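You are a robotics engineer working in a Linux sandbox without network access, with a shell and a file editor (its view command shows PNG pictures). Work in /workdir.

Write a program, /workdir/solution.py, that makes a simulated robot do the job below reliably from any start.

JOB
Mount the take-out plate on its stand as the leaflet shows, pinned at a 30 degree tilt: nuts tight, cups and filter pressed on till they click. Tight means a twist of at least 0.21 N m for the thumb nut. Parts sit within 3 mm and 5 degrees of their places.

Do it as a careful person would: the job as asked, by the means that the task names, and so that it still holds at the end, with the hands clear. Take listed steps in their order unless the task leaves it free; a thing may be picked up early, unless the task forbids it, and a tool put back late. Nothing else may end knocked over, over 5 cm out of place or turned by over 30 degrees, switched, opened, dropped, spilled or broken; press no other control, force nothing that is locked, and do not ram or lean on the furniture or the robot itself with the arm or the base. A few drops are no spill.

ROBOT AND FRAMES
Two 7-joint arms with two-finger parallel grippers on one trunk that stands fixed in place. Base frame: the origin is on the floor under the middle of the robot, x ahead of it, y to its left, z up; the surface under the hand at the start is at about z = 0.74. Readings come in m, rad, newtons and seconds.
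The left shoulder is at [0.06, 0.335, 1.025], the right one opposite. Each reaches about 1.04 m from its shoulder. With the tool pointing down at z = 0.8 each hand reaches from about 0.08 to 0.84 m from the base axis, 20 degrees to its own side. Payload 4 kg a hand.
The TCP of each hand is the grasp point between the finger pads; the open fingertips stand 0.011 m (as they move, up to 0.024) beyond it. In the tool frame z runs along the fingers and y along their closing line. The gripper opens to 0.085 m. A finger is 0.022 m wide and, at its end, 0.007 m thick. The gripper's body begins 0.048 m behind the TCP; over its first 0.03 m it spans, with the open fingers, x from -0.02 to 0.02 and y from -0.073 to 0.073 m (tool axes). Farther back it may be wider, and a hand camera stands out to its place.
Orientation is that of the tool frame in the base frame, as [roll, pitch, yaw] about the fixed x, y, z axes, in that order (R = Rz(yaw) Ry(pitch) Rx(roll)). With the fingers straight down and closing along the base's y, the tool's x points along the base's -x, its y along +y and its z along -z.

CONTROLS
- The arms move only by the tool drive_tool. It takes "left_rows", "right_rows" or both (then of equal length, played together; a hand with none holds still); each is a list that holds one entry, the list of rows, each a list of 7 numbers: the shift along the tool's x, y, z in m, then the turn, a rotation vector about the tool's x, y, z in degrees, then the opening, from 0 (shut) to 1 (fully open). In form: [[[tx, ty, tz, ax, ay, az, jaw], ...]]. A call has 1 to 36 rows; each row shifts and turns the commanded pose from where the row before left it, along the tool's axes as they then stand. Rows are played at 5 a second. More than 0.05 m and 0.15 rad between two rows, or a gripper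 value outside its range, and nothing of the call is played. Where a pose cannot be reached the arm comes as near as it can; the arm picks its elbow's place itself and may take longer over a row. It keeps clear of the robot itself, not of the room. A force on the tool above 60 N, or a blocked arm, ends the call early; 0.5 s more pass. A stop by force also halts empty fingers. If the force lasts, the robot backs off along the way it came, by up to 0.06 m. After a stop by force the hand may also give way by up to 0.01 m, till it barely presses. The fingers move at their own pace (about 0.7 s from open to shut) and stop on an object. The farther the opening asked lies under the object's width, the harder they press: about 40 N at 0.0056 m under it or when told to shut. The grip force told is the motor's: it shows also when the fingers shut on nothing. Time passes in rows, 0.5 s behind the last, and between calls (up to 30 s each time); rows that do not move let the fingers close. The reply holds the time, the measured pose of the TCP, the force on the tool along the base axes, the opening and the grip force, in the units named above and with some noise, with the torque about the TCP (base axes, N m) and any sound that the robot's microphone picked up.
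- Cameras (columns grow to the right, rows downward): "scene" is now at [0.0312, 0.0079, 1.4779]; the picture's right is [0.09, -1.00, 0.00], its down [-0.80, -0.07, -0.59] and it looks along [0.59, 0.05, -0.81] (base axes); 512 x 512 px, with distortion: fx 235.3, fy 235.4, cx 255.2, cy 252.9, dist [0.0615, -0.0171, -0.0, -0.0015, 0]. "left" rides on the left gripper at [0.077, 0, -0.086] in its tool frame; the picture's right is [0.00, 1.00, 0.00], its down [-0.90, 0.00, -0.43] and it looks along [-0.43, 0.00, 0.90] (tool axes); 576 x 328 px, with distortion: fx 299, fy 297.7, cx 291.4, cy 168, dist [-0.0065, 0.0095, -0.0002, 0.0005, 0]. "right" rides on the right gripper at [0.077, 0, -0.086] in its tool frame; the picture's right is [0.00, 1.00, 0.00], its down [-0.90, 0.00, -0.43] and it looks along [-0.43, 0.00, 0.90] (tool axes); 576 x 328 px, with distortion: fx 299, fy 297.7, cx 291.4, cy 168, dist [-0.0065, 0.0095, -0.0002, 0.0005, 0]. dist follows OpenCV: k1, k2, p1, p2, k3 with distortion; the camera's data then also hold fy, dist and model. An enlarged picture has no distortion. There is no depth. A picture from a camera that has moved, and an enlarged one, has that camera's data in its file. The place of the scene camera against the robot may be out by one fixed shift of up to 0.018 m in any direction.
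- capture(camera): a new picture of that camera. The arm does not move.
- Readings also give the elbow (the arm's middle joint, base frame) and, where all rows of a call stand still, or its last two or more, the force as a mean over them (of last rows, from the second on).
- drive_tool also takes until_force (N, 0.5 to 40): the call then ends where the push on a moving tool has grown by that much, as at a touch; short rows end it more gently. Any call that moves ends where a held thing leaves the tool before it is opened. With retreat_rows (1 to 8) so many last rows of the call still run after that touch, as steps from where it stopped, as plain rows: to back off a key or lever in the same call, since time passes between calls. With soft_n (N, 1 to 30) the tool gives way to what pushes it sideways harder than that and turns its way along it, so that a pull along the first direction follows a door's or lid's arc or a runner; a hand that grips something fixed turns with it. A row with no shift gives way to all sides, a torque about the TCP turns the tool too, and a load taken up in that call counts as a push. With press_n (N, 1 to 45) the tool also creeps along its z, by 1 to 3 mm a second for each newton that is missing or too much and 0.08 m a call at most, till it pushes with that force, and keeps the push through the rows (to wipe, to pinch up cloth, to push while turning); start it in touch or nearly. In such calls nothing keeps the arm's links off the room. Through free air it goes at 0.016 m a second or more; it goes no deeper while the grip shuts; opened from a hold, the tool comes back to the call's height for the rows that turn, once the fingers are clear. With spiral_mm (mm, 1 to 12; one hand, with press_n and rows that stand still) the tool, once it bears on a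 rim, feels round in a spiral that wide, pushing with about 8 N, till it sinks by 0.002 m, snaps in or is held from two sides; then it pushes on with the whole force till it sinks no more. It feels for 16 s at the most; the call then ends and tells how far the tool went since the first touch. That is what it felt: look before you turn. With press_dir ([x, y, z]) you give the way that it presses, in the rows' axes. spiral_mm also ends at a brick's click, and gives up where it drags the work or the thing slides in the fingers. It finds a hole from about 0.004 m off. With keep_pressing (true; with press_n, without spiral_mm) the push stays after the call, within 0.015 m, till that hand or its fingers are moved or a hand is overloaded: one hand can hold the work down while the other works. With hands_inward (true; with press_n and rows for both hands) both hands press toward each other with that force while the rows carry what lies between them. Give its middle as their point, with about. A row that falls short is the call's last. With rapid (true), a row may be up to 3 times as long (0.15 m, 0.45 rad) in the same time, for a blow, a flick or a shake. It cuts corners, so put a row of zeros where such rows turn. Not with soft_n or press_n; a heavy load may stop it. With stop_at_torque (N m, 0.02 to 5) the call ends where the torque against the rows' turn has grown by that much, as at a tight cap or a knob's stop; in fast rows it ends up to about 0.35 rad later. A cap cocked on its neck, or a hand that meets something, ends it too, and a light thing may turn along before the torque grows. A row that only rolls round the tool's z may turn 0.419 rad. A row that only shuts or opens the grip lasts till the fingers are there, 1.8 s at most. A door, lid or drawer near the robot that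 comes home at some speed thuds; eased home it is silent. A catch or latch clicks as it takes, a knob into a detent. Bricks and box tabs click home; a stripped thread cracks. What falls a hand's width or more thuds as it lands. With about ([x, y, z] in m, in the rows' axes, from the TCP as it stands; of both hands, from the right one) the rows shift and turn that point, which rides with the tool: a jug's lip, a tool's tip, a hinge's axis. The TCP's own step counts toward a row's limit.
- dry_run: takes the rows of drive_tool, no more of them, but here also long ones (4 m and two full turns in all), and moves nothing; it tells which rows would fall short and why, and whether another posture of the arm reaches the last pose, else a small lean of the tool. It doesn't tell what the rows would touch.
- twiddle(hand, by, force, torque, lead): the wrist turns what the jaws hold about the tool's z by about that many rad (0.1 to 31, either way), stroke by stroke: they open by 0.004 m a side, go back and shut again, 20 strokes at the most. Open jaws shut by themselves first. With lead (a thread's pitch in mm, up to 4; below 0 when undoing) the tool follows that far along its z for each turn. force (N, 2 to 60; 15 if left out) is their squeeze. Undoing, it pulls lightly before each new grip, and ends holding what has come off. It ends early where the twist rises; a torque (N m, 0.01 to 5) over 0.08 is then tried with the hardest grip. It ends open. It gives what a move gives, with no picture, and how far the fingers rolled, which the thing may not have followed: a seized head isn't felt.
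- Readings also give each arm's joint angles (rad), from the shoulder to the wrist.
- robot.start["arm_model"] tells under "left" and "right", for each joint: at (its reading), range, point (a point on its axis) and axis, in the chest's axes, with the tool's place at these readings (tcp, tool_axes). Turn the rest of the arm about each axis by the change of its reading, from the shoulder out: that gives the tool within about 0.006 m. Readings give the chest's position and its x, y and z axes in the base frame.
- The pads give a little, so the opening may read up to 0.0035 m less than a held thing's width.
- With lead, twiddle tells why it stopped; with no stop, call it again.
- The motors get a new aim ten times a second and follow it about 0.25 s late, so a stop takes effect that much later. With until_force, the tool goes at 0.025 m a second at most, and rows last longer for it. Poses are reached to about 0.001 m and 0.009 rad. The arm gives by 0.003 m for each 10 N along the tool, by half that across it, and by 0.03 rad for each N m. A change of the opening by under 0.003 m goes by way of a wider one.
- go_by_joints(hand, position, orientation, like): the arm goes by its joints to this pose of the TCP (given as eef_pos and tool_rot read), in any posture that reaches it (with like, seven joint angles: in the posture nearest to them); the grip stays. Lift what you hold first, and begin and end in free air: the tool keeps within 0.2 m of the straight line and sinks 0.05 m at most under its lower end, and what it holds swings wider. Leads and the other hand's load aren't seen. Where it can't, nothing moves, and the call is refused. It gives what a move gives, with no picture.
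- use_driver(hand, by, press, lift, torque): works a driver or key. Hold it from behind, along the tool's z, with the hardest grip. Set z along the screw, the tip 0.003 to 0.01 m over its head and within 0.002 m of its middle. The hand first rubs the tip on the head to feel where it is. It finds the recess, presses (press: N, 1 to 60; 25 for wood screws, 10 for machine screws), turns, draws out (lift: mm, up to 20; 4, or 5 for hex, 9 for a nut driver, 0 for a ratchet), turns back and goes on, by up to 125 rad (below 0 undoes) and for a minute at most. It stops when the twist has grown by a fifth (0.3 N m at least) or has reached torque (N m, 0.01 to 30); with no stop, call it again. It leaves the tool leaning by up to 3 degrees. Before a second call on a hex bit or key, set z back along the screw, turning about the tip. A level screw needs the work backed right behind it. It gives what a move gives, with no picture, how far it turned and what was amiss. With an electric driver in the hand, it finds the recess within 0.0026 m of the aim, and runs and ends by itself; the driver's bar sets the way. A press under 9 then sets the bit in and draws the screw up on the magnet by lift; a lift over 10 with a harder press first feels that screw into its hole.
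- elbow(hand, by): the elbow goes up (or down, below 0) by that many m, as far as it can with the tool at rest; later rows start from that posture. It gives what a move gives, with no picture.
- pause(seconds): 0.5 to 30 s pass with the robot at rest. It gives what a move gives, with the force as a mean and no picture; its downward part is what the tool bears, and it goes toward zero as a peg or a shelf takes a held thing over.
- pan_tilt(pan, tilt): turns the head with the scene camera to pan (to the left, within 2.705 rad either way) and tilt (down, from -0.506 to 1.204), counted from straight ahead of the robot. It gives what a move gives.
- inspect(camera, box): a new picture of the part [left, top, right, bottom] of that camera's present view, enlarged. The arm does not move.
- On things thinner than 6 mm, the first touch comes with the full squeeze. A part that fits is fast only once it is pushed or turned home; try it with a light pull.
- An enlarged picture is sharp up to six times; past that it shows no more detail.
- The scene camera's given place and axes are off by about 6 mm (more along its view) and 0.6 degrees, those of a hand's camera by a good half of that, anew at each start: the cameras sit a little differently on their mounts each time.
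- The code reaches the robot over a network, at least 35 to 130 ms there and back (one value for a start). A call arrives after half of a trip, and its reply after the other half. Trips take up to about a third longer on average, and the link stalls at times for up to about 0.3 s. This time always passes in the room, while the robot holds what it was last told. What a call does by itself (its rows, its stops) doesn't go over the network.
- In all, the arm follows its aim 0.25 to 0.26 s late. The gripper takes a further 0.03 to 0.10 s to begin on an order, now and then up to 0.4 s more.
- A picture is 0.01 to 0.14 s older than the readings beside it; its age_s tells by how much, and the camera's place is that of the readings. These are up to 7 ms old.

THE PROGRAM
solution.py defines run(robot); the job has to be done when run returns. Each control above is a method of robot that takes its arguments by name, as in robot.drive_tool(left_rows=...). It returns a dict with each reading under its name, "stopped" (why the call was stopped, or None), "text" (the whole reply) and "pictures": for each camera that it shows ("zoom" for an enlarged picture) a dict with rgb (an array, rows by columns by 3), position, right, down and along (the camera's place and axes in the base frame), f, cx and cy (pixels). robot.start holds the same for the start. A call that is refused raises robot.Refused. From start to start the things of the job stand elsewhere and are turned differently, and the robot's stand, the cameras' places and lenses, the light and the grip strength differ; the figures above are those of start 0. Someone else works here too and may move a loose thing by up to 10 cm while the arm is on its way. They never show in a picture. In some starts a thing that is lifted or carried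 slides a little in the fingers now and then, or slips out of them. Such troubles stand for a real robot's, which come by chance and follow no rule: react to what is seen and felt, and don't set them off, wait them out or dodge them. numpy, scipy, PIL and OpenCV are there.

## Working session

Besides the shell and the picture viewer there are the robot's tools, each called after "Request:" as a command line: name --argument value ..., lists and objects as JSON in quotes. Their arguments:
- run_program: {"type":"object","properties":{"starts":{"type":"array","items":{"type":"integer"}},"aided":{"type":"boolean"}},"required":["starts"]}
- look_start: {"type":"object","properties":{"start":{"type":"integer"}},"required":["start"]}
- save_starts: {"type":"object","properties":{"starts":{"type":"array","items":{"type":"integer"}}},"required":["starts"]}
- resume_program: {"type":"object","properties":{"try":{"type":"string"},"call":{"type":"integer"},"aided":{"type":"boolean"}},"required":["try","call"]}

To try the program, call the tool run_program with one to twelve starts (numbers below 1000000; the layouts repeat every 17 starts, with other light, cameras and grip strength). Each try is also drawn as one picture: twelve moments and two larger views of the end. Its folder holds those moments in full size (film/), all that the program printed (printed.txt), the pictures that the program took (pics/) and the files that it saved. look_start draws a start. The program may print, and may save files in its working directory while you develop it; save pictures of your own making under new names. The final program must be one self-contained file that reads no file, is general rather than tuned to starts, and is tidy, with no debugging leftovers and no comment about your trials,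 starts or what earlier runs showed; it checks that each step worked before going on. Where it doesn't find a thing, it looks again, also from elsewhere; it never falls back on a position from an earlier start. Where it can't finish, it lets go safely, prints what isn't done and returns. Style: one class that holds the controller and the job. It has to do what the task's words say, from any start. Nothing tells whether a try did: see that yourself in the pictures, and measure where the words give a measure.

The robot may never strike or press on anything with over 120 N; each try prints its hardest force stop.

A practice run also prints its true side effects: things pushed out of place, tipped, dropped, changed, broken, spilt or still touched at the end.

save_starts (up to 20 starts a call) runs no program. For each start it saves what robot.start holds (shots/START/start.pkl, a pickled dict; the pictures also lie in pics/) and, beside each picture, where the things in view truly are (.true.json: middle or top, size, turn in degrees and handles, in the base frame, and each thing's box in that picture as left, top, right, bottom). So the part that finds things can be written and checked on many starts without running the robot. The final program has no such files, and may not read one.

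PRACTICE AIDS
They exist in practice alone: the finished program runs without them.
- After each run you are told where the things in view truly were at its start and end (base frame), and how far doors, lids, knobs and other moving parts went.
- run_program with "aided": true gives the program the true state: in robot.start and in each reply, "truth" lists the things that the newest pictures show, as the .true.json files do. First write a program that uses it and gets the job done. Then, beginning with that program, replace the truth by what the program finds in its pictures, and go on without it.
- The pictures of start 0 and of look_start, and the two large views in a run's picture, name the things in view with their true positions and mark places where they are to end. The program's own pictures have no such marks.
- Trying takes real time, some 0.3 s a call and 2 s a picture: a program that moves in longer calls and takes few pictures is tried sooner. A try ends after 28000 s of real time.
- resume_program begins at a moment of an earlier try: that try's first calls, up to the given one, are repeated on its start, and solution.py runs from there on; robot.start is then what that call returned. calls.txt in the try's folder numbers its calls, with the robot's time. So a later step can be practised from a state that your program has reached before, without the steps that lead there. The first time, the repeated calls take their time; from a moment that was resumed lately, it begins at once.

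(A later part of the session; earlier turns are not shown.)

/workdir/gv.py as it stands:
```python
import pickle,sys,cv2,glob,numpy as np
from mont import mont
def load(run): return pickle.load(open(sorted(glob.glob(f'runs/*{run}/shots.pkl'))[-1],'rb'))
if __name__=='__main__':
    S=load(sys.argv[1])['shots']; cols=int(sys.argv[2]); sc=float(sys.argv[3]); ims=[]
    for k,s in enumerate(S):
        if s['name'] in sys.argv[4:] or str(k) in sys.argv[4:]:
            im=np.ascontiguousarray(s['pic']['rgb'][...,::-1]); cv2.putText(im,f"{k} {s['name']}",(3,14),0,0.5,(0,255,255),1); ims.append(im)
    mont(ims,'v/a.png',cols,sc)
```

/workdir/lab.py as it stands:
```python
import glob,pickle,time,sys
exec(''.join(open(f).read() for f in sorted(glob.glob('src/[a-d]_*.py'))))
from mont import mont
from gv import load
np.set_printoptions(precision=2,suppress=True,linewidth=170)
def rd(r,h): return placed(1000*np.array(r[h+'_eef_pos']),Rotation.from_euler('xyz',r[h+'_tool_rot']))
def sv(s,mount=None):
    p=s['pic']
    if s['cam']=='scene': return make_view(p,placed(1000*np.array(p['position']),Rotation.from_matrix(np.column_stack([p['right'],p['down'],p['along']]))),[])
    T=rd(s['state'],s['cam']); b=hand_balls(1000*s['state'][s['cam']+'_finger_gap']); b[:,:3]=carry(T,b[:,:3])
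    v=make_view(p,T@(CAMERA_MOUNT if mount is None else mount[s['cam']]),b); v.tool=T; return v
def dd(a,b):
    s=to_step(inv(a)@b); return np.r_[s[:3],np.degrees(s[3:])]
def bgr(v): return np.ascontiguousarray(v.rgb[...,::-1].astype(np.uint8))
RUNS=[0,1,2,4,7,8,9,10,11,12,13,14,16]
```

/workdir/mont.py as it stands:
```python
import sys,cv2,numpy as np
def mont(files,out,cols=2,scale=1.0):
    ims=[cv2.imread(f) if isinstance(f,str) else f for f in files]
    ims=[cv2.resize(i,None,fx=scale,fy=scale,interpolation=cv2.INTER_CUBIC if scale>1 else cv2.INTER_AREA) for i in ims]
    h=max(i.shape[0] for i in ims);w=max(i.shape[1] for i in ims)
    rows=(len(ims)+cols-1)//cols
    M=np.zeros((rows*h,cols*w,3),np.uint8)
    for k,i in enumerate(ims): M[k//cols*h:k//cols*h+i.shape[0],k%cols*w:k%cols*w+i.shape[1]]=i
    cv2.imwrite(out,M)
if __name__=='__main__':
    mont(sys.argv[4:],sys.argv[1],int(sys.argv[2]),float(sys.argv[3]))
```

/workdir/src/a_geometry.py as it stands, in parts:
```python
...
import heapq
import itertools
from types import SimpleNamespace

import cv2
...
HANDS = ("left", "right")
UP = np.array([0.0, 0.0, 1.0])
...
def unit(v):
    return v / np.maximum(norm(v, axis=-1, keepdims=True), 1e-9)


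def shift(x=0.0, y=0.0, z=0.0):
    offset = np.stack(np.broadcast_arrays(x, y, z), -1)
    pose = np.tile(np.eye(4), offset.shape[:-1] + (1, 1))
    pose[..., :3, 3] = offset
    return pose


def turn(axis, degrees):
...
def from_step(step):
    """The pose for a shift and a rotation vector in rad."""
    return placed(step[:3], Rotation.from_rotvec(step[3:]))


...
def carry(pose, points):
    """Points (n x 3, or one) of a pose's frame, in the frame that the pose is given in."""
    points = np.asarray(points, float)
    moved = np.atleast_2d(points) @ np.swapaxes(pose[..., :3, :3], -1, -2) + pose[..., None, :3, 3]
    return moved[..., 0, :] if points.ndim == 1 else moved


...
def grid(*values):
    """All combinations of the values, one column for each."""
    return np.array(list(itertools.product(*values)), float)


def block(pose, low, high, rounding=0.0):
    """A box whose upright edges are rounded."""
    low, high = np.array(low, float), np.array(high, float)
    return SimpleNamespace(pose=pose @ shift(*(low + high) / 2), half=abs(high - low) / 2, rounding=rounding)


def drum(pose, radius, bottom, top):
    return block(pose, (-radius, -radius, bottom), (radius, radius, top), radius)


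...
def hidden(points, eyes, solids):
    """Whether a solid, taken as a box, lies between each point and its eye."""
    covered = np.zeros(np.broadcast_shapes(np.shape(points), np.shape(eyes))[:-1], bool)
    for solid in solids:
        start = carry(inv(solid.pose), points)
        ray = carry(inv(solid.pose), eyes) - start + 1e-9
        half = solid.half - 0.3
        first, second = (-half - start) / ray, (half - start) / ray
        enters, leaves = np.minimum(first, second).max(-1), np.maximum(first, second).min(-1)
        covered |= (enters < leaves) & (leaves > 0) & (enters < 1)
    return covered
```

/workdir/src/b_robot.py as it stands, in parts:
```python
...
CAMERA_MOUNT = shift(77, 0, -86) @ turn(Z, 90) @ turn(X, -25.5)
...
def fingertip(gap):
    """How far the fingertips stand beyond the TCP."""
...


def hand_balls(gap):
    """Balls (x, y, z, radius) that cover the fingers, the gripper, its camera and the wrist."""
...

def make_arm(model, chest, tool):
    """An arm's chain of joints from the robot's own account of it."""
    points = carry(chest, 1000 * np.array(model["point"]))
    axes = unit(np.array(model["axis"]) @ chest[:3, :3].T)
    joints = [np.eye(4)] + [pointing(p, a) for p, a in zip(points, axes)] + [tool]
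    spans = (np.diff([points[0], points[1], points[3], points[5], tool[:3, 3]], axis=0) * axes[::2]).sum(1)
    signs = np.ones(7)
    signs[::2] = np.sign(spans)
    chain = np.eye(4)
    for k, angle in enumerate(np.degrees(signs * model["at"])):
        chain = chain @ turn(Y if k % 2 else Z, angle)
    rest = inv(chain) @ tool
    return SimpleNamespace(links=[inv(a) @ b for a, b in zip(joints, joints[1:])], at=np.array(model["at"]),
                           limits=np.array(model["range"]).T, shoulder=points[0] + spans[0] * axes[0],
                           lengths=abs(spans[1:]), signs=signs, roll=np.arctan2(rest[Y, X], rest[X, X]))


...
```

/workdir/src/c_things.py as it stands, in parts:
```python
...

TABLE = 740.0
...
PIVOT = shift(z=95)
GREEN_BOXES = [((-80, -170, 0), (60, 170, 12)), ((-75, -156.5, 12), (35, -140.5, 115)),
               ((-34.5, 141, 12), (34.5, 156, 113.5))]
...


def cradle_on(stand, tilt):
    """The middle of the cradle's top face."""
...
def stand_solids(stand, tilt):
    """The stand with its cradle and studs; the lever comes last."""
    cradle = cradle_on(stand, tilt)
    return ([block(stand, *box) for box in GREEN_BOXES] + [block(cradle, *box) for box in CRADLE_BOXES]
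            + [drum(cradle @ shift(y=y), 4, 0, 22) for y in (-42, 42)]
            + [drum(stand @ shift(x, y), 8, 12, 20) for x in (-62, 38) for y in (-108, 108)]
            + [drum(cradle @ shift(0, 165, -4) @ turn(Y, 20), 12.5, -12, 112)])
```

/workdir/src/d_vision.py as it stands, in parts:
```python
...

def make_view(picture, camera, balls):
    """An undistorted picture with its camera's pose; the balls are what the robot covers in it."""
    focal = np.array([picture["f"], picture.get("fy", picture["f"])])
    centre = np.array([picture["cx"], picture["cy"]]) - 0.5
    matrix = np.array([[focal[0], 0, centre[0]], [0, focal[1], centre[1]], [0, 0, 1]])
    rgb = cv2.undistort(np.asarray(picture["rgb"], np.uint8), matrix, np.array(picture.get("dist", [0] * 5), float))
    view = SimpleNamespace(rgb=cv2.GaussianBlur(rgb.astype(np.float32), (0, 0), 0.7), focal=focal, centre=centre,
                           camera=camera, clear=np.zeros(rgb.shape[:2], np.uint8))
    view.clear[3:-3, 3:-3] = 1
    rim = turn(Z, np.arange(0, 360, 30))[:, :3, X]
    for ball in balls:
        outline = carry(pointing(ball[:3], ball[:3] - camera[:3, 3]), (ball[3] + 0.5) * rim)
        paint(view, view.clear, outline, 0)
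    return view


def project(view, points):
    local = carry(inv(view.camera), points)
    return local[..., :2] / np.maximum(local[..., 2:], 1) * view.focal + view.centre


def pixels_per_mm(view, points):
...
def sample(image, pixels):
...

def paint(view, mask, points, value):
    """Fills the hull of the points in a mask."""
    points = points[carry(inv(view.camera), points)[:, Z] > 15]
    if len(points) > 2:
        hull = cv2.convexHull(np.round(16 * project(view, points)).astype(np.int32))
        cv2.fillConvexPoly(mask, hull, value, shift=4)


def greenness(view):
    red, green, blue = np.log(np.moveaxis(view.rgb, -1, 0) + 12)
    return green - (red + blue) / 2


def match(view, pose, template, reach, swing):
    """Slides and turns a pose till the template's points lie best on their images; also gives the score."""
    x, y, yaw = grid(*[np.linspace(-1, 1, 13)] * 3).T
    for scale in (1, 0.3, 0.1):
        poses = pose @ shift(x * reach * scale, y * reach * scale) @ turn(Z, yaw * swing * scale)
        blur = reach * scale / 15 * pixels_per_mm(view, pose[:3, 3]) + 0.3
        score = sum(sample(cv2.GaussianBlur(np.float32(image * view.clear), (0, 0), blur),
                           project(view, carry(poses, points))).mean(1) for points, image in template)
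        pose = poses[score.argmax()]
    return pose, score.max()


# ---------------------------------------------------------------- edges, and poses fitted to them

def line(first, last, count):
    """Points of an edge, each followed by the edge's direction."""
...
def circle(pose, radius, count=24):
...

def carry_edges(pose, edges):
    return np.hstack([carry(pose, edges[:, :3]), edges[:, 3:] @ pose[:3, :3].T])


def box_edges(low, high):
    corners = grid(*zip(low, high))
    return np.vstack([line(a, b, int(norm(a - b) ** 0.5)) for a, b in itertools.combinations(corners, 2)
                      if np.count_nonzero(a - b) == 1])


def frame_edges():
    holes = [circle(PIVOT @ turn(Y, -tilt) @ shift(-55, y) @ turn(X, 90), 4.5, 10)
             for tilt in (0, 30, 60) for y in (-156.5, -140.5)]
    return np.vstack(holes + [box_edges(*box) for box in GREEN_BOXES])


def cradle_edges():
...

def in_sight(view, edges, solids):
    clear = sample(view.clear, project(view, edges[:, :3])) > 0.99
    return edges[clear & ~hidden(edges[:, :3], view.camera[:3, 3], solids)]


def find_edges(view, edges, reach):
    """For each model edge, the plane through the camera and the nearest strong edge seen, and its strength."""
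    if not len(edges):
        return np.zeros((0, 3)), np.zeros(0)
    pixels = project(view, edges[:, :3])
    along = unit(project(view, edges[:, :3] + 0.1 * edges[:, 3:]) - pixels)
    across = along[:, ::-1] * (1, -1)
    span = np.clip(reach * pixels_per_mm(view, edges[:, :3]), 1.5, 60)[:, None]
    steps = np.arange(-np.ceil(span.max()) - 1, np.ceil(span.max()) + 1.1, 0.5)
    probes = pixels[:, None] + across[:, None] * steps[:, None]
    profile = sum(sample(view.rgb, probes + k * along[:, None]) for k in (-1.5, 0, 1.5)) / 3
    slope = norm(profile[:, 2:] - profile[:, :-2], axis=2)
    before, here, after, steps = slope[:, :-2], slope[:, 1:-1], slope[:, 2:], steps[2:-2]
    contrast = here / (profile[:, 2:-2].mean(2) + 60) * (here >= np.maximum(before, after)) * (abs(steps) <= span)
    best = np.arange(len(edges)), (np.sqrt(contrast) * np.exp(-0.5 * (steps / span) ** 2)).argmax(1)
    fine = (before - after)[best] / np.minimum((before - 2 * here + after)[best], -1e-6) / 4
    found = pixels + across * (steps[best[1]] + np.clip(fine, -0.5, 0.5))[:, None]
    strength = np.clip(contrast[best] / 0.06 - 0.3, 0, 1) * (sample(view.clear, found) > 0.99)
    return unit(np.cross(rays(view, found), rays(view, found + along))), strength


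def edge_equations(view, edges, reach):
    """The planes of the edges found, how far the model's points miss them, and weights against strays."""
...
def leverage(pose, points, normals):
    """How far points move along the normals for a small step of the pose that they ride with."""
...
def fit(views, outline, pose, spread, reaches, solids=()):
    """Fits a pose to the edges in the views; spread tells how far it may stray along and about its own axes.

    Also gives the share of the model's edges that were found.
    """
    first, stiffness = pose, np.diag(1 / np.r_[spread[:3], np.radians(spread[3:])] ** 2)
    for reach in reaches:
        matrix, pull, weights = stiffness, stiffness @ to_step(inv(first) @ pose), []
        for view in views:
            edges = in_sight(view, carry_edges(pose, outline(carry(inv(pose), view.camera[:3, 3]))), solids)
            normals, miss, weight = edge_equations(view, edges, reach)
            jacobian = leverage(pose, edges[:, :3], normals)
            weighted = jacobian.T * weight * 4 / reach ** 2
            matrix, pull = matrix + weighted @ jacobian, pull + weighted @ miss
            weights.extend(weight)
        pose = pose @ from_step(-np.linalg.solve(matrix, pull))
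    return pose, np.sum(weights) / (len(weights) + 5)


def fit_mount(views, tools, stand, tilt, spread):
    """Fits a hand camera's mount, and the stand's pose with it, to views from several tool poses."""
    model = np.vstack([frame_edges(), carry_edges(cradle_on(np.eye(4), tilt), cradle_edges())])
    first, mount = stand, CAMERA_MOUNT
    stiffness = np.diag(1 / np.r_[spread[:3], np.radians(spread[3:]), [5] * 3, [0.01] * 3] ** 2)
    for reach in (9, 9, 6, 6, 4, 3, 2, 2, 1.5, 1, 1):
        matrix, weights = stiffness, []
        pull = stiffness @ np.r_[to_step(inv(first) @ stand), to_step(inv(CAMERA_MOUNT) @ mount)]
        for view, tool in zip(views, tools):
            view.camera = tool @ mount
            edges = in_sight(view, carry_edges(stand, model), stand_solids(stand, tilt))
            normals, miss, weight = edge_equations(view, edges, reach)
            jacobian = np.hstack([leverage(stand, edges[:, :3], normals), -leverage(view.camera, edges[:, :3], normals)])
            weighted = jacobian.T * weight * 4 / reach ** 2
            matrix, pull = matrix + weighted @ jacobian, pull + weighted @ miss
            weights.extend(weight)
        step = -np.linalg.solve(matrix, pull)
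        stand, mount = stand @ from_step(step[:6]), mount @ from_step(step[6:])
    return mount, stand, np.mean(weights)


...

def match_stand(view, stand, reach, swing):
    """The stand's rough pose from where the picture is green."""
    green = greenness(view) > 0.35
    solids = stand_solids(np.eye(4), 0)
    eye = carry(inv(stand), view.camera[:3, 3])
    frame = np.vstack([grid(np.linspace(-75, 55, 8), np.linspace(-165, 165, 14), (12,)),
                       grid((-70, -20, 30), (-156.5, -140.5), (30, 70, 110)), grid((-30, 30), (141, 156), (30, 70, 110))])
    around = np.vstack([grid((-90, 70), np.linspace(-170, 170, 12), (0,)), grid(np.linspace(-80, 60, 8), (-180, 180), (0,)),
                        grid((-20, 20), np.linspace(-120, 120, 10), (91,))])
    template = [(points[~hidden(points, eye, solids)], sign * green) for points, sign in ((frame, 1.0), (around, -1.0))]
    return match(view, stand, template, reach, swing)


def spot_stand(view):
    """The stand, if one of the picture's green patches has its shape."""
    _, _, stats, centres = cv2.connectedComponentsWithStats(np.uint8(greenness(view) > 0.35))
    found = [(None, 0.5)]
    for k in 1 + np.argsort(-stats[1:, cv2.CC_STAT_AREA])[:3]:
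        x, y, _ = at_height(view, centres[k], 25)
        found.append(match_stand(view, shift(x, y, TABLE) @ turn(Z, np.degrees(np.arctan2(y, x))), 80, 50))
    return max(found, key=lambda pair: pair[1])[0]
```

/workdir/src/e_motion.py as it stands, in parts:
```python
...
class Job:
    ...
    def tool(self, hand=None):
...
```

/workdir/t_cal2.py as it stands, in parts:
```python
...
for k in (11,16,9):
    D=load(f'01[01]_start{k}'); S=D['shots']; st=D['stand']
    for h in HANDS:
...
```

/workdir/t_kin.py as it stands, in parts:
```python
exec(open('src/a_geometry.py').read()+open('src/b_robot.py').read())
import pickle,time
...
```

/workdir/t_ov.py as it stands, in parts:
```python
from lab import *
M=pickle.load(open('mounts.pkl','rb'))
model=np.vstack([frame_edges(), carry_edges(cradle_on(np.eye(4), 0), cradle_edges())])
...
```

View /workdir/v/a.png

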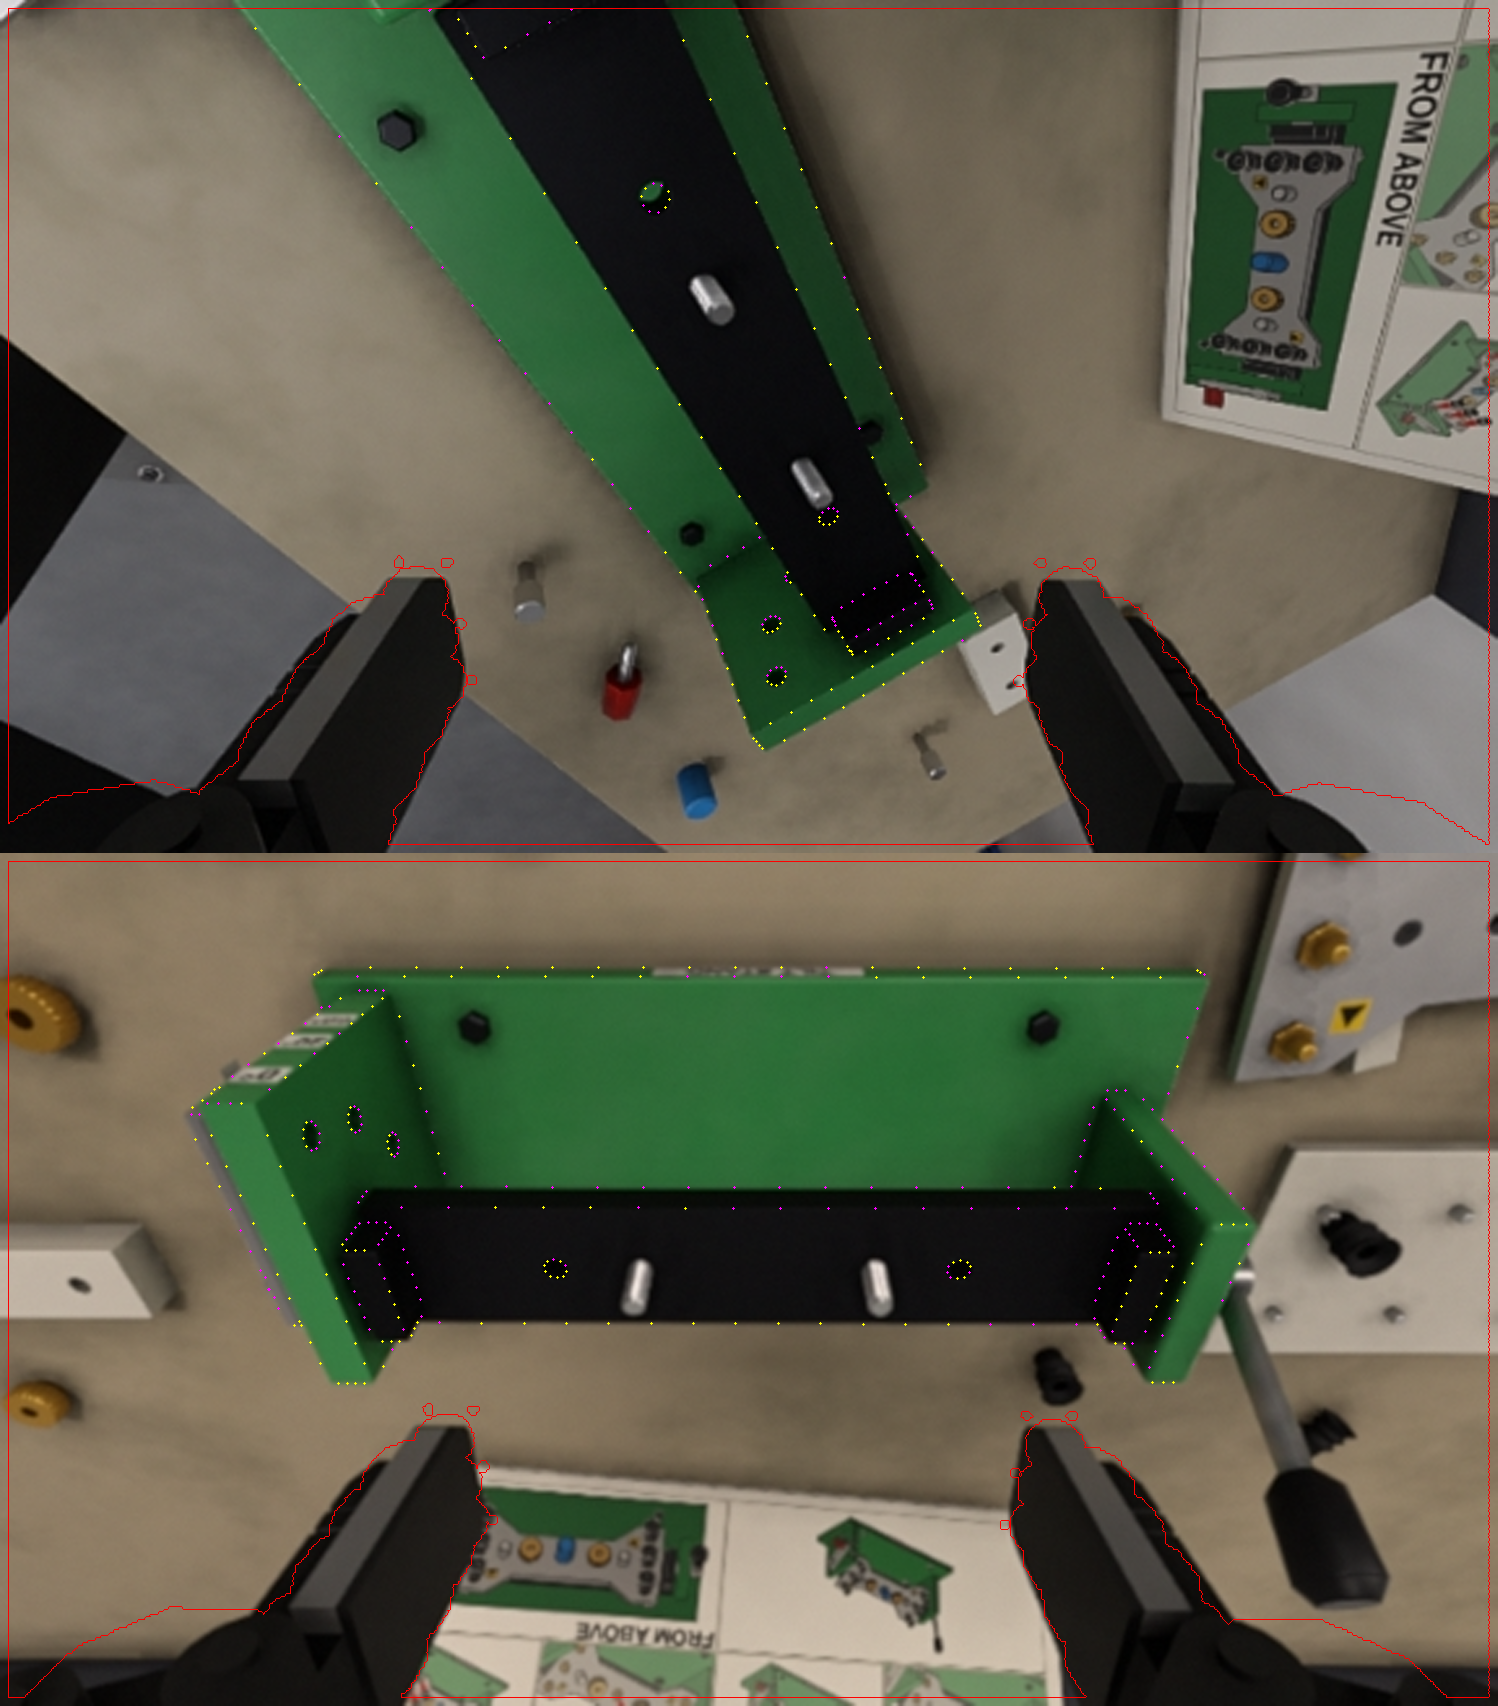

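```bash
cd /workdir && python - <<'EOF'
s=open('src/d_vision.py').read()
a=s.index('def make_view'); b=s.index('def project')
s=s[:a]+'''def make_view(picture, camera, covers=()):
    """An undistorted picture with its camera's pose; the covers are solids that stand in its way."""
    focal = np.array([picture["f"], picture.get("fy", picture["f"])])
    centre = np.array([picture["cx"], picture["cy"]]) - 0.5
    matrix = np.array([[focal[0], 0, centre[0]], [0, focal[1], centre[1]], [0, 0, 1]])
    rgb = cv2.undistort(np.asarray(picture["rgb"], np.uint8), matrix, np.array(picture.get("dist", [0] * 5), float))
    view = SimpleNamespace(rgb=cv2.GaussianBlur(rgb.astype(np.float32), (0, 0), 0.7), focal=focal, centre=centre,
                           camera=camera)
    view.clear = np.pad(np.float32(~covered_by(view, covers))[3:-3, 3:-3], 3)
    return view


'''+s[b:]
a=s.index('def paint'); b=s.index('def greenness')
s=s[:a]+'''def covered_by(view, solids, margin=0.0):
    """Where the solids, grown by the margin, lie in the picture."""
    mask = np.zeros(view.rgb.shape[:2], np.uint8)
    rim = turn(Z, np.arange(15, 360, 30))[:, :3, X]
    for solid in solids:
        ring = np.sign(rim) * (solid.half - solid.rounding) + rim * (solid.rounding + margin)
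        height = (solid.half[Z] + margin) * UP
        points = carry(solid.pose, np.vstack(np.linspace(ring - height, ring + height, 5)))
        points = points[carry(inv(view.camera), points)[:, Z] > 10]
        if len(points) > 2:
            cv2.fillConvexPoly(mask, cv2.convexHull(np.int32(16 * project(view, points))), 1, shift=4)
    return mask > 0


'''+s[b:]
a=s.index('def box_edges'); b=s.index('def frame_edges')
s=s[:a]+'''def box_edges(low, high, bevel, eye):
    """The outline of a box with rounded edges."""
    edges, middle = [np.zeros((0, 6))], np.add(low, high) / 2
    for a, b in itertools.combinations(grid(*zip(low, high)), 2):
        outward = np.sign(a - middle) * (a == b)
        if np.count_nonzero(outward) == 2 and np.sum((eye - a) * outward > 0) == 1:
            graze = unit(np.cross(b - a, eye - a))
            inset = bevel * (graze * np.sign(graze @ outward) - outward)
            edges.append(line(a + inset, b + inset, int(norm(b - a) / 7)))
    return np.vstack(edges)


def revolved(profile, eye):
    """The rims and the outline that the eye sees of a round body with this (height, radius) profile."""
    heights, radii = np.transpose(profile)
    edges = [RIM * (r, r, 0, 1, 1, 1) + (0, 0, z, 0, 0, 0) for z, r in profile]
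    for (z0, r0), (z1, r1) in zip(profile, profile[1:]):
        facing = (r0 + (r1 - r0) * (eye[Z] - z0) / max(z1 - z0, 0.1)) / max(norm(eye[:2]), 0.1)
        if z1 - z0 > 3 and abs(facing) < 1:
            side = line((r0, 0, z0), (r1, 0, z1), int((z1 - z0) / 2))
            edges += [carry_edges(pose, side)
                      for pose in turn(Z, np.degrees(np.arctan2(eye[Y], eye[X]) + np.arccos(facing) * np.array([-1, 1])))]
    edges = np.vstack(edges)
    way = edges[:, :3] + unit(eye - edges[:, :3]) * np.linspace(0.7, 7, 30)[:, None, None] ** 2
    return edges[~(np.hypot(way[..., X], way[..., Y]) < np.interp(way[..., Z], heights, radii, 0, 0) - 0.05).any(0)]


'''+s[b:]
s=s.replace('''def carry_edges(''','''RIM = circle(np.eye(4), 1)


def carry_edges(''')
open('src/d_vision.py','w').write(s)
s=open('src/b_robot.py').read()
s=s.replace('''def make_arm(''','''def finger_solids(tool, gap):
    """The fingers as their own hand's camera sees them."""
    half, tip = gap / 2, fingertip(gap)
    boxes = [((-11.7, half - 0.5, tip - 45), (11.7, half + 8, tip + 0.7)), ((-12, half, tip - 45), (9, half + 14, tip - 6)),
             ((-15, half, -60), (15, half + 30, tip - 39)), ((-20, 0, -70), (20, 75, tip - 55))]
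    return [block(tool @ turn(Z, side), *box) for side in (0, 180) for box in boxes]


def make_arm(''')
open('src/b_robot.py','w').write(s)
s=open('lab.py').read()
s=s.replace("b=hand_balls(1000*s['state'][s['cam']+'_finger_gap']); b[:,:3]=carry(T,b[:,:3])","b=finger_solids(T,1000*s['state'][s['cam']+'_finger_gap'])")
open('lab.py','w').write(s)
EOF
cat > t_mod.py <<'EOF'
from lab import *
from scipy.optimize import least_squares
M=pickle.load(open('mounts.pkl','rb'))
par=dict(bx0=-80,bx1=60,by0=-170,by1=170,bz=12,bb=1.5,rx0=-75,rx1=35,ry0=-156.5,ry1=-140.5,rz=115,rb=0.3,lx0=-35,lx1=35,ly0=140.5,ly1=156.5,lz=115,lb=2,cx0=-26,cx1=26,cz0=77,cz1=91,cb=0.2,ax0=-68,ax1=14,ay0=-168,ay1=-158,az0=83,az1=107,ab=0.2,ox0=-60,ox1=40,oy=110,orr=6.3,oz=17,sr=4,sz=113,hr=4.5)
keys=list(par)
def model(q,eye,counts=None):
    q=SimpleNamespace(**q); q0=SimpleNamespace(**par0); out=[]
    def B(q): return [((q.bx0,q.by0,0),(q.bx1,q.by1,q.bz),q.bb),((q.rx0,q.ry0,-30),(q.rx1,q.ry1,q.rz),q.rb),((q.lx0,q.ly0,-30),(q.lx1,q.ly1,q.lz),q.lb),((q.cx0,-145,q.cz0),(q.cx1,145,q.cz1),q.cb),((q.ax0,q.ay0,q.az0),(q.ax1,q.ay1,q.az1),q.ab)]
    for (lo,hi,bev),(lo0,hi0,_) in zip(B(q),B(q0)):
        E=[np.zeros((0,6))]; mid=np.add(lo0,hi0)/2; C=grid(*zip(lo,hi)); C0=grid(*zip(lo0,hi0))
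        for i,j in itertools.combinations(range(8),2):
            a,b=C0[i],C0[j]; o=np.sign(a-mid)*(a==b)
            if np.count_nonzero(o)==2 and np.sum((eye-a)*o>0)==1:
                g=unit(np.cross(b-a,eye-a)); ins=bev*(g*np.sign(g@o)-o); E.append(line(C[i]+ins,C[j]+ins,int(norm(b-a)/7)))
        out.append(np.vstack(E))
    def rev(c,c0,r,r0,z0,z1,z10):
        E=revolved([(z0,r0),(z10,r0)],eye-c0); E[:,:2]*=r/r0; E[:,2]=z0+(E[:,2]-z0)*(z1-z0)/(z10-z0); E[:,:3]+=c; return E
    out.append(np.vstack([rev((x,s*q.oy,0),np.array((x0,s*q0.oy,0)),q.orr,q0.orr,12,q.oz,q0.oz) for x,x0 in ((q.ox0,q0.ox0),(q.ox1,q0.ox1)) for s in (-1,1)]))
    out.append(np.vstack([rev((0,y,0),np.array((0,y,0)),q.sr,q0.sr,91,q.sz,q0.sz) for y in (-42,42)]))
    out.append(np.vstack([circle(PIVOT @ turn(Y, -tilt) @ shift(-55, y) @ turn(X, 90), q.hr, 10) for tilt in (0, 30, 60) for y in (q.ry0,q.ry1)]))
    return np.vstack(out),np.concatenate([np.full(len(o),i) for i,o in enumerate(out)])
par0=dict(par)
G=[]
for k in (0,1,4,9,11,12,16):
    D=load(f'01[01]_start{k}')
    for h in HANDS:
        V=[sv(s,M[k]) for s in D['shots'] if s['name'] in('calib','survey') and s['cam']==h]
        G.append(SimpleNamespace(V=V,stand=D['stand'],mount=M[k][h],k=k,h=h))
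n=len(keys)
for reach in (3,2,1.5,1,1,1):
    N=n+6*len(G); A=np.eye(N)*1e-2; A[:n,:n]=np.eye(n)*0.3; b=np.zeros(N); b[:n]=0.3*np.array([par[k]-par0[k] for k in keys]); W=[];L=[]
    for gi,g in enumerate(G):
        sol=stand_solids(g.stand,0); sol=sol[:7]+sol[-1:]
        for s_ in sol[:3]: s_.half=s_.half-0.8
        for v in g.V:
            v.camera=v.tool@g.mount; eye=carry(inv(g.stand),v.camera[:3,3]); E,lab=model(par,eye); Ew=carry_edges(g.stand,E)
            ok=(sample(v.clear,project(v,Ew[:,:3]))>.99)&~hidden(carry(g.stand,model(par0,eye)[0][:,:3]),v.camera[:3,3],sol)&((lab==0)|(E[:,2]>11))
            if ok.sum()<5: continue
            nr,miss,w=edge_equations(v,Ew[ok],reach); J=np.zeros((ok.sum(),N)); W+=list(w);L+=list(lab[ok])
            if not hasattr(v,'dE') or v.dE.shape[1]!=len(E): v.dE=np.array([model({**par,k:par[k]+1},eye)[0][:,:3]-E[:,:3] for k in keys])
            J[:,:n]=(v.dE[:,ok]*(nr@g.stand[:3,:3])).sum(2).T; J[:,n+6*gi:n+6*gi+6]=-leverage(v.camera,Ew[ok,:3],nr)
            A+=J.T*w@J; b+=J.T*w@miss
    st=-np.linalg.solve(A,b)
    for i,k in enumerate(keys): par[k]+=st[i]
    for gi,g in enumerate(G): g.mount=g.mount@from_step(st[n+6*gi:n+6*gi+6])
    W=np.array(W);L=np.array(L); print(reach,[(int((L==i).sum()),round(float(W[L==i].mean()),2)) for i in range(8)])
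print({k:round(float(v),2) for k,v in par.items()})
print(np.array([dd(CAMERA_MOUNT,g.mount) for g in G]))
for g in G: M[g.k][g.h]=g.mount
pickle.dump(M,open('mounts_ref.pkl','wb'))
EOF
time python t_mod.py
```

```text
3 [(5909, 0.65), (2507, 0.65), (1658, 0.61), (5199, 0.76), (967, 0.65), (6853, 0.46), (8026, 0.67), (1410, 0.68)]
2 [(5889, 0.66), (2501, 0.64), (1656, 0.65), (5195, 0.82), (966, 0.66), (6818, 0.5), (8009, 0.64), (1413, 0.73)]
1.5 [(5885, 0.62), (2499, 0.6), (1655, 0.61), (5195, 0.81), (965, 0.6), (6810, 0.49), (8006, 0.57), (1410, 0.68)]
1 [(5884, 0.52), (2499, 0.5), (1654, 0.51), (5195, 0.73), (965, 0.48), (6804, 0.39), (8005, 0.47), (1408, 0.56)]
1 [(5884, 0.53), (2499, 0.51), (1654, 0.52), (5195, 0.74), (965, 0.48), (6801, 0.39), (8005, 0.47), (1407, 0.56)]
1 [(5883, 0.53), (2499, 0.51), (1654, 0.52), (5195, 0.74), (965, 0.48), (6801, 0.4), (8005, 0.47), (1407, 0.56)]
{'bx0': -79.7, 'bx1': 60.16, 'by0': -169.7, 'by1': 170.02, 'bz': 12.55, 'bb': 0.85, 'rx0': -74.57, 'rx1': 34.6, 'ry0': -155.97, 'ry1': -139.97, 'rz': 114.52, 'rb': 0.12, 'lx0': -34.14, 'lx1': 34.31, 'ly0': 139.98, 'ly1': 155.74, 'lz': 114.18, 'lb': 2.03, 'cx0': -25.7, 'cx1': 25.8, 'cz0': 77.74, 'cz1': 89.82, 'cb': -0.76, 'ax0': -67.75, 'ax1': 13.81, 'ay0': -167.58, 'ay1': -157.95, 'az0': 83.71, 'az1': 106.61, 'ab': -0.11, 'ox0': -61.7, 'ox1': 41.62, 'oy': 110.05, 'orr': 5.97, 'oz': 16.39, 'sr': 3.92, 'sz': 111.48, 'hr': 3.81}
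[[ 2.14  4.41 -2.03  0.3  -0.32  0.01]
 [ 3.11 -1.86 -3.6  -0.23 -0.03 -0.09]
 [ 0.53  2.24 -4.61  0.42  0.04  0.15]
 [ 0.26  1.95 -4.22 -0.07  0.04  0.03]
 [ 0.59  4.38  1.39 -0.04  0.03 -0.06]
 [-2.24 -2.    3.32  0.12 -0.18 -0.05]
 [-0.95  1.01 -5.38 -0.18 -0.24 -0.11]
 [-0.09  2.16 -1.52 -0.07 -0.04  0.11]
 [ 2.44 -1.24 -2.17  0.04 -0.27 -0.08]
 [ 2.45  0.11  5.49  0.29 -0.25 -0.05]
 [ 2.26  2.89  0.4  -0.06  0.36  0.25]
 [-1.57  0.58  3.    0.3   0.44  0.05]
 [-3.3   0.79  5.79 -0.09 -0.08 -0.1 ]
 [-0.74  0.55 -4.7   0.16  0.18 -0.06]]
real	0m23.361s
user	0m37.423s
sys	0m0.496s
```

```bash
cd /workdir && python - <<'EOF'
s=open('src/d_vision.py').read()
s=s.replace('''    view = SimpleNamespace(rgb=cv2.GaussianBlur(rgb.astype(np.float32), (0, 0), 0.7), focal=focal, centre=centre,
                           camera=camera)
''','''    light = cv2.GaussianBlur((np.float32(rgb) / 255) ** GAMMA, (0, 0), 0.7)
    view = SimpleNamespace(light=light, rgb=255 * light ** (1 / GAMMA), focal=focal, centre=centre, camera=camera)
''')
s=s.replace("sum(sample(view.rgb, probes","sum(sample(view.light, probes")
s=s.replace('''    contrast = here / (profile[:, 2:-2].mean(2) + 60) * (here >= np.maximum(before, after)) * (abs(steps) <= span)
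''','''    level = 255 * (profile[:, 2:-2].mean(2) + 1e-4) ** (1 / GAMMA)
    contrast = here * 255 / GAMMA * (level / 255) ** (1 - GAMMA) / (level + 60) * (here >= np.maximum(before, after)) * (abs(steps) <= span)
''')
s=s.replace("def make_view(","GAMMA = 2.2\n\n\ndef make_view(")
open('src/d_vision.py','w').write(s)
s=open('t_mod.py').read()
s=s.replace("keys=list(par)\n","keys=list(par)\nimport lab as L_; L_.GAMMA=float(sys.argv[1])\n").replace("W=np.array(W);L=np.array(L); print(reach","W=np.array(W);L=np.array(L)\nprint(reach").replace("print(np.array([dd(CAMERA_MOUNT,g.mount) for g in G]))","print(np.array([dd(CAMERA_MOUNT,g.mount) for g in G])[:,2])")
open('t_mod.py','w').write(s)
EOF
export OMP_NUM_THREADS=1; (python t_mod.py 1.6 > /tmp/a.txt &  python t_mod.py 2.2; wait; cat /tmp/a.txt)
```

```text
1 [(5884, 0.53), (2497, 0.52), (1656, 0.56), (5192, 0.75), (963, 0.49), (6803, 0.37), (8011, 0.41), (1408, 0.56)]
{'bx0': -79.82, 'bx1': 59.89, 'by0': -169.9, 'by1': 170.19, 'bz': 12.31, 'bb': -0.12, 'rx0': -74.86, 'rx1': 34.96, 'ry0': -155.98, 'ry1': -139.95, 'rz': 114.74, 'rb': 0.36, 'lx0': -34.59, 'lx1': 34.84, 'ly0': 140.24, 'ly1': 155.74, 'lz': 114.4, 'lb': 2.17, 'cx0': -25.98, 'cx1': 26.08, 'cz0': 76.67, 'cz1': 90.8, 'cb': 0.45, 'ax0': -67.79, 'ax1': 13.84, 'ay0': -167.43, 'ay1': -158.2, 'az0': 83.79, 'az1': 106.75, 'ab': -0.23, 'ox0': -61.6, 'ox1': 41.72, 'oy': 110.08, 'orr': 6.43, 'oz': 16.55, 'sr': 3.57, 'sz': 111.3, 'hr': 4.21}
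[-1.99 -3.49 -4.56 -4.09  1.42  3.4  -5.35 -1.51 -2.15  5.46  0.53  3.08  5.81 -4.46]
1 [(5883, 0.53), (2497, 0.52), (1656, 0.55), (5193, 0.75), (965, 0.49), (6806, 0.39), (8009, 0.44), (1408, 0.56)]
{'bx0': -79.75, 'bx1': 60.03, 'by0': -169.8, 'by1': 170.11, 'bz': 12.34, 'bb': 0.23, 'rx0': -74.74, 'rx1': 34.82, 'ry0': -156.0, 'ry1': -139.95, 'rz': 114.64, 'rb': 0.32, 'lx0': -34.4, 'lx1': 34.64, 'ly0': 140.13, 'ly1': 155.76, 'lz': 114.29, 'lb': 2.16, 'cx0': -25.84, 'cx1': 25.95, 'cz0': 77.08, 'cz1': 90.37, 'cb': -0.08, 'ax0': -67.78, 'ax1': 13.83, 'ay0': -167.52, 'ay1': -158.08, 'az0': 83.67, 'az1': 106.65, 'ab': -0.16, 'ox0': -61.65, 'ox1': 41.67, 'oy': 110.09, 'orr': 6.19, 'oz': 16.42, 'sr': 3.7, 'sz': 111.39, 'hr': 4.03}
[-2.02 -3.53 -4.57 -4.15  1.42  3.39 -5.37 -1.53 -2.14  5.49  0.43  3.05  5.75 -4.58]
```

```bash
cd /workdir
python - <<'EOF'
s=open('src/d_vision.py').read()
a=s.index('def frame_edges'); b=s.index('def in_sight')
s=s[:a]+'''def seen_from(pose, outline, eye):
    """An outline given in its own frame, for an eye in the frame that the pose is given in."""
    return carry_edges(pose, outline(carry(inv(pose), eye)))


def cradle_outline(eye):
    return np.vstack([box_edges(*box, 0.3, eye) for box in CRADLE_BOXES[:2]])


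def stand_outline(tilt, eye):
    edges = [box_edges(*box, bevel, eye) for box, bevel in zip(GREEN_BOXES, (0, 0.5, 3))]
    edges[1:] = [upright[upright[:, Z] > 15] for upright in edges[1:]]
    edges += [circle(PIVOT @ turn(Y, -mark) @ shift(-55, y) @ turn(X, 90), 4.3, 10)
              for mark in (0, 30, 60) for y in (-156, -140)]
    edges += [seen_from(bolt, partial(revolved, ((0, 6.4), (4.6, 6.4))), eye)[::2] for bolt in BOLTS]
    return np.vstack(edges + [seen_from(cradle_on(np.eye(4), tilt), cradle_outline, eye)])


'''+s[b:]
s=s.replace("    model = np.vstack([frame_edges(), carry_edges(cradle_on(np.eye(4), tilt), cradle_edges())])\n","")
s=s.replace("in_sight(view, carry_edges(stand, model), stand_solids(stand, tilt))","seen_from(stand, partial(stand_outline, tilt), view.camera[:3, 3])\n            edges = in_sight(view, edges, stand_solids(stand, tilt))")
s=s.replace("carry_edges(pose, outline(carry(inv(pose), view.camera[:3, 3])))","seen_from(pose, outline, view.camera[:3, 3])")
s=s.replace("(9, 9, 6, 6, 4, 3, 2, 2, 1.5, 1, 1)","(14, 14, 10, 10, 7, 7, 5, 3, 2, 2, 1.5, 1, 1, 1)").replace("[5] * 3, [0.01] * 3]","[3] * 3, [0.002] * 3]")
a=s.index('def match('); b=s.index('# ---------------------------------------------------------------- edges')
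s=s[:a]+'''def match(template, pose, reach, swing):
    """Slides and turns a pose till the template fits best; also gives the score.

    The template lists a view, an image made of it, and the points that should lie where that image is high.
    """
    x, y, yaw = grid(*[np.linspace(-1, 1, 13)] * 3).T
    for scale in (1, 0.3, 0.1):
        poses = pose @ shift(x * reach * scale, y * reach * scale) @ turn(Z, yaw * swing * scale)
        score = 0
        for view, image, points in template:
            blur = min((reach * scale / 15 + 1.5) * pixels_per_mm(view, pose[:3, 3]), 20)
            image = cv2.GaussianBlur(np.float32(image * view.clear), (0, 0), blur)
            score = score + sample(image, project(view, carry(poses, points))).mean(1)
        pose = poses[score.argmax()]
    return pose, score.max()


'''+s[b:]
a=s.index('def match_stand('); b=s.index('def spot_stand')
s=s[:a]+'''def match_stand(views, stand, reach, swing):
    """The stand's rough pose from where the pictures are green, and how well it matches."""
    frame = np.vstack([grid(np.linspace(-77, 57, 8), np.linspace(-167, 167, 14), (12,)),
                       grid((-72, -20, 32), (-156, -140), (30, 70, 112)), grid((-32, 32), (140, 156), (30, 70, 112))])
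    around = np.vstack([grid((-84, 64), np.linspace(-170, 170, 12), (12,)), grid(np.linspace(-80, 60, 10), (-174, 174), (12,)),
                        grid((-23, 23), np.linspace(-135, 135, 10), (91,))])
    template = []
    for view, (points, sign) in itertools.product(views, ((frame, 1), (around, -1))):
        seen = ~hidden(points, carry(inv(stand), view.camera[:3, 3]), stand_solids(np.eye(4), 0))
        template.append((view, sign * (greenness(view) > 0.35) / len(views), points[seen]))
    return match(template, stand, reach, swing)


'''+s[b:]
s=s.replace("match_stand(view, shift","match_stand([view], shift")
s=s.replace('''    return edges[clear & ~hidden(edges[:, :3], view.camera[:3, 3], solids)]''','''    return edges[clear & ~hidden(edges[:, :3], view.camera[:3, 3], solids)]''')
open('src/d_vision.py','w').write(s)
s=open('src/a_geometry.py').read()
s=s.replace("import itertools\n","import itertools\nfrom functools import partial\n").replace("solid.half - 0.3","solid.half - 1")
open('src/a_geometry.py','w').write(s)
s=open('src/c_things.py').read()
a=s.index('GREEN_BOXES'); b=s.index('KNOB')
s=s[:a]+'''GREEN_BOXES = [((-80, -170, 0), (60, 170, 12)), ((-75, -156, 12), (35, -140, 115)), ((-35, 140, 12), (35, 156, 115))]
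CRADLE_BOXES = [((-26, -138, -14), (26, 138, 0)), ((-68, -168, -8), (14, -158, 16)),
                ((-20, 126, 0), (20, 138, 18)), ((-20, -138, 0), (20, -126, 18))]
BOLTS = shift(*grid((-62, 42), (-110, 110), (12,)).T)
'''+s[b:]
s=s.replace("[drum(stand @ shift(x, y), 8, 12, 20) for x in (-62, 38) for y in (-108, 108)]","[drum(stand @ bolt, 5, 0, 5) for bolt in BOLTS]").replace("4, 0, 22)","4, 0, 21)")
open('src/c_things.py','w').write(s)
EOF
cat > t_cal.py <<'EOF'
from lab import *
out={}
for k in RUNS:
    D=load(f'01[01]_start{k}'); S=D['shots']; v=sv(S[0]); t=time.time(); st=spot_stand(v); out[k]={}
    for h in HANDS:
        V=[sv(s) for s in S if s['name']=='calib' and s['cam']==h]
        s1,sc=match_stand(V,st,45,6)
        m,s2,q=fit_mount(V,[v.tool for v in V],s1,0,(20,20,1,.01,.01,5))
        V+=[sv(s) for s in S if s['name']=='survey' and s['cam']==h]
        m3,s3,q3=fit_mount(V,[v.tool for v in V],s1,0,(20,20,1,.01,.01,5)); out[k][h]=m3
        print(k,h[0],len(V),dd(D['stand'],s1)[[0,1,5]],round(sc,2),dd(D['stand'],s2)[[0,1,2,5]],round(q,2),dd(D['stand'],s3)[[0,1,2,5]],round(q3,2))
pickle.dump(out,open('mounts.pkl','wb')); print(time.time()-t)
EOF
python t_cal.py
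```

```text
0 l 7 [1.17 0.05 0.32] 0.7 [ 0.07 -0.1  -0.17  0.06] 0.57 [ 0.04 -0.06  0.31 -0.01] 0.59
0 r 7 [-0.33 -1.46 -0.18] 0.7 [-0.04 -0.09  0.21 -0.02] 0.57 [ 0.01 -0.08 -0.25 -0.06] 0.55
1 l 7 [0.35 3.36 0.34] 0.77 [-0.04  0.18  0.3   0.07] 0.61 [-0.06  0.22  0.39 -0.  ] 0.61
1 r 7 [ 1.88 -1.13  0.04] 0.71 [ 0.32  0.33 -0.31  0.09] 0.54 [ 0.25  0.23 -0.2  -0.01] 0.53
2 l 3 [-0.72  1.6  -0.4 ] 0.75 [-0.93  0.17  1.23 -0.24] 0.61 [-0.93  0.17  1.23 -0.24] 0.61
2 r 7 [ 0.02  0.85 -0.  ] 0.66 [-0.08 -0.45  0.72 -0.18] 0.57 [-0.1  -0.47  0.9  -0.07] 0.56
4 l 7 [ 3.3  -0.99  0.22] 0.62 [-0.14  0.25  1.01  0.01] 0.55 [-0.13  0.25  1.13 -0.04] 0.56
4 r 7 [ 0.21 -2.56  0.22] 0.69 [-0.02  0.22  0.1  -0.25] 0.54 [ 0.05  0.31 -0.57 -0.07] 0.55
7 l 7 [ 1.04 -4.12  0.02] 0.71 [-0.22  0.1   0.58 -0.03] 0.61 [-0.15  0.17  0.38 -0.05] 0.58
7 r 7 [1.84 0.26 0.22] 0.73 [ 0.17  0.03 -0.48 -0.  ] 0.56 [ 0.16 -0.   -0.61 -0.03] 0.54
8 l 7 [0.35 5.72 0.85] 0.66 [-0.13 -0.26  0.13  0.5 ] 0.5 [-0.1  -0.28  0.1  -0.03] 0.5
8 r 7 [-1.14  1.21  0.15] 0.62 [-0.2   0.02 -0.44 -0.03] 0.5 [-0.23 -0.08 -0.21 -0.09] 0.49
9 l 7 [-0.3   2.52  0.07] 0.67 [-0.48  0.19  0.95  0.2 ] 0.59 [-0.42  0.15  0.65  0.05] 0.6
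9 r 7 [0.46 1.02 0.27] 0.75 [-0.01 -0.01  0.2   0.35] 0.57 [-0.01  0.02 -0.06  0.12] 0.56
10 l 7 [ 0.68 -0.19  0.27] 0.72 [-0.01 -0.04  0.06 -0.02] 0.56 [-0.09  0.05  0.72  0.01] 0.57
10 r 7 [ 1.43 -0.95 -0.33] 0.62 [ 0.2   0.14 -0.46 -0.14] 0.59 [ 0.11  0.06 -0.06 -0.23] 0.57
11 l 7 [-0.18  0.95  0.08] 0.69 [-0.01 -0.04  0.21  0.31] 0.6 [ 0.03 -0.09  0.17 -0.09] 0.58
11 r 7 [-0.18  0.2  -0.12] 0.72 [-0.06  0.02  0.51 -0.2 ] 0.59 [-0.07  0.04  0.79  0.05] 0.59
12 l 7 [-3.6   1.63  0.35] 0.56 [-0.04  0.04  0.44 -0.09] 0.53 [-0.05  0.04  0.65  0.01] 0.53
12 r 7 [-0.64  0.19 -0.15] 0.78 [-0.33 -0.6   2.21  0.17] 0.54 [-0.03 -0.13  0.36  0.02] 0.51
13 l 7 [ 0.13 -2.6  -0.09] 0.74 [ 0.61  0.18 -0.62  0.06] 0.59 [ 0.54  0.29 -0.59 -0.07] 0.55
13 r 7 [ 0.12  0.4  -0.19] 0.76 [-0.15  0.26  0.61 -0.08] 0.59 [-0.14  0.2   0.5  -0.05] 0.58
14 l 7 [-0.28 -0.21  0.3 ] 0.65 [-0.12  0.21  0.21 -0.  ] 0.61 [-0.11  0.15  0.35 -0.08] 0.6
14 r 7 [-0.29  0.53  0.6 ] 0.72 [-0.09  0.34  0.15  0.05] 0.65 [-0.09  0.38  0.11  0.03] 0.66
16 l 7 [-0.22  5.5   0.98] 0.64 [-0.23 -0.3   0.08  0.16] 0.55 [-0.35 -0.03  0.89 -0.05] 0.56
16 r 7 [ 0.5   1.73 -0.12] 0.74 [ 0.19 -0.06 -0.94  0.05] 0.55 [ 0.07 -0.21 -0.26  0.06] 0.53
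2.5566413402557373
```

```bash
cd /workdir && cat > t_leaf.py <<'EOF'
from lab import *
M=pickle.load(open('mounts.pkl','rb')); ims=[]
for k,ids in ((14,(1,3,4,8)),(8,(1,))):
    D=load(f'01[01]_start{k}'); t=[t for t in D['things'] if t['name']=='leaflet'][0]
    L=shift(t['centre'][0]*1e3,t['centre'][1]*1e3,740)@turn(Z,t['yaw']+90)@shift(-96)@turn(Y,28)
    for i in ids:
        v=sv(D['shots'][i],M[k])
        if i==1:
            P=spot_stand(v)
            P,q=fit([v],partial(stand_outline,0),P,(20,20,20,1,1,3),(10,10,6,6,4,3,2,2),[]); v.camera=D['stand']@inv(P)@v.camera
        yy,zz=np.meshgrid(np.arange(240,-240,-1),np.arange(330,-30,-1)); P=carry(L,np.stack([0*yy,yy,zz],-1).reshape(-1,3))
        im=np.ascontiguousarray(sample(v.rgb,project(v,P).reshape(360,480,2))[...,::-1].astype(np.uint8))
        for y in range(-200,201,50):
            for z in range(0,301,50): cv2.circle(im,(240-y,330-z),1,(255,0,255),-1)
        ims.append(im)
        if i==1: g=sample(greenness(v),project(v,P).reshape(360,480,2)); G=cv2.cvtColor(np.uint8(np.clip((g-np.median(g))*1000+50,0,255)),cv2.COLOR_GRAY2BGR)
mont(ims+[G],'v/a.png',3)
EOF
python t_leaf.py
```

```text
(no output)
```

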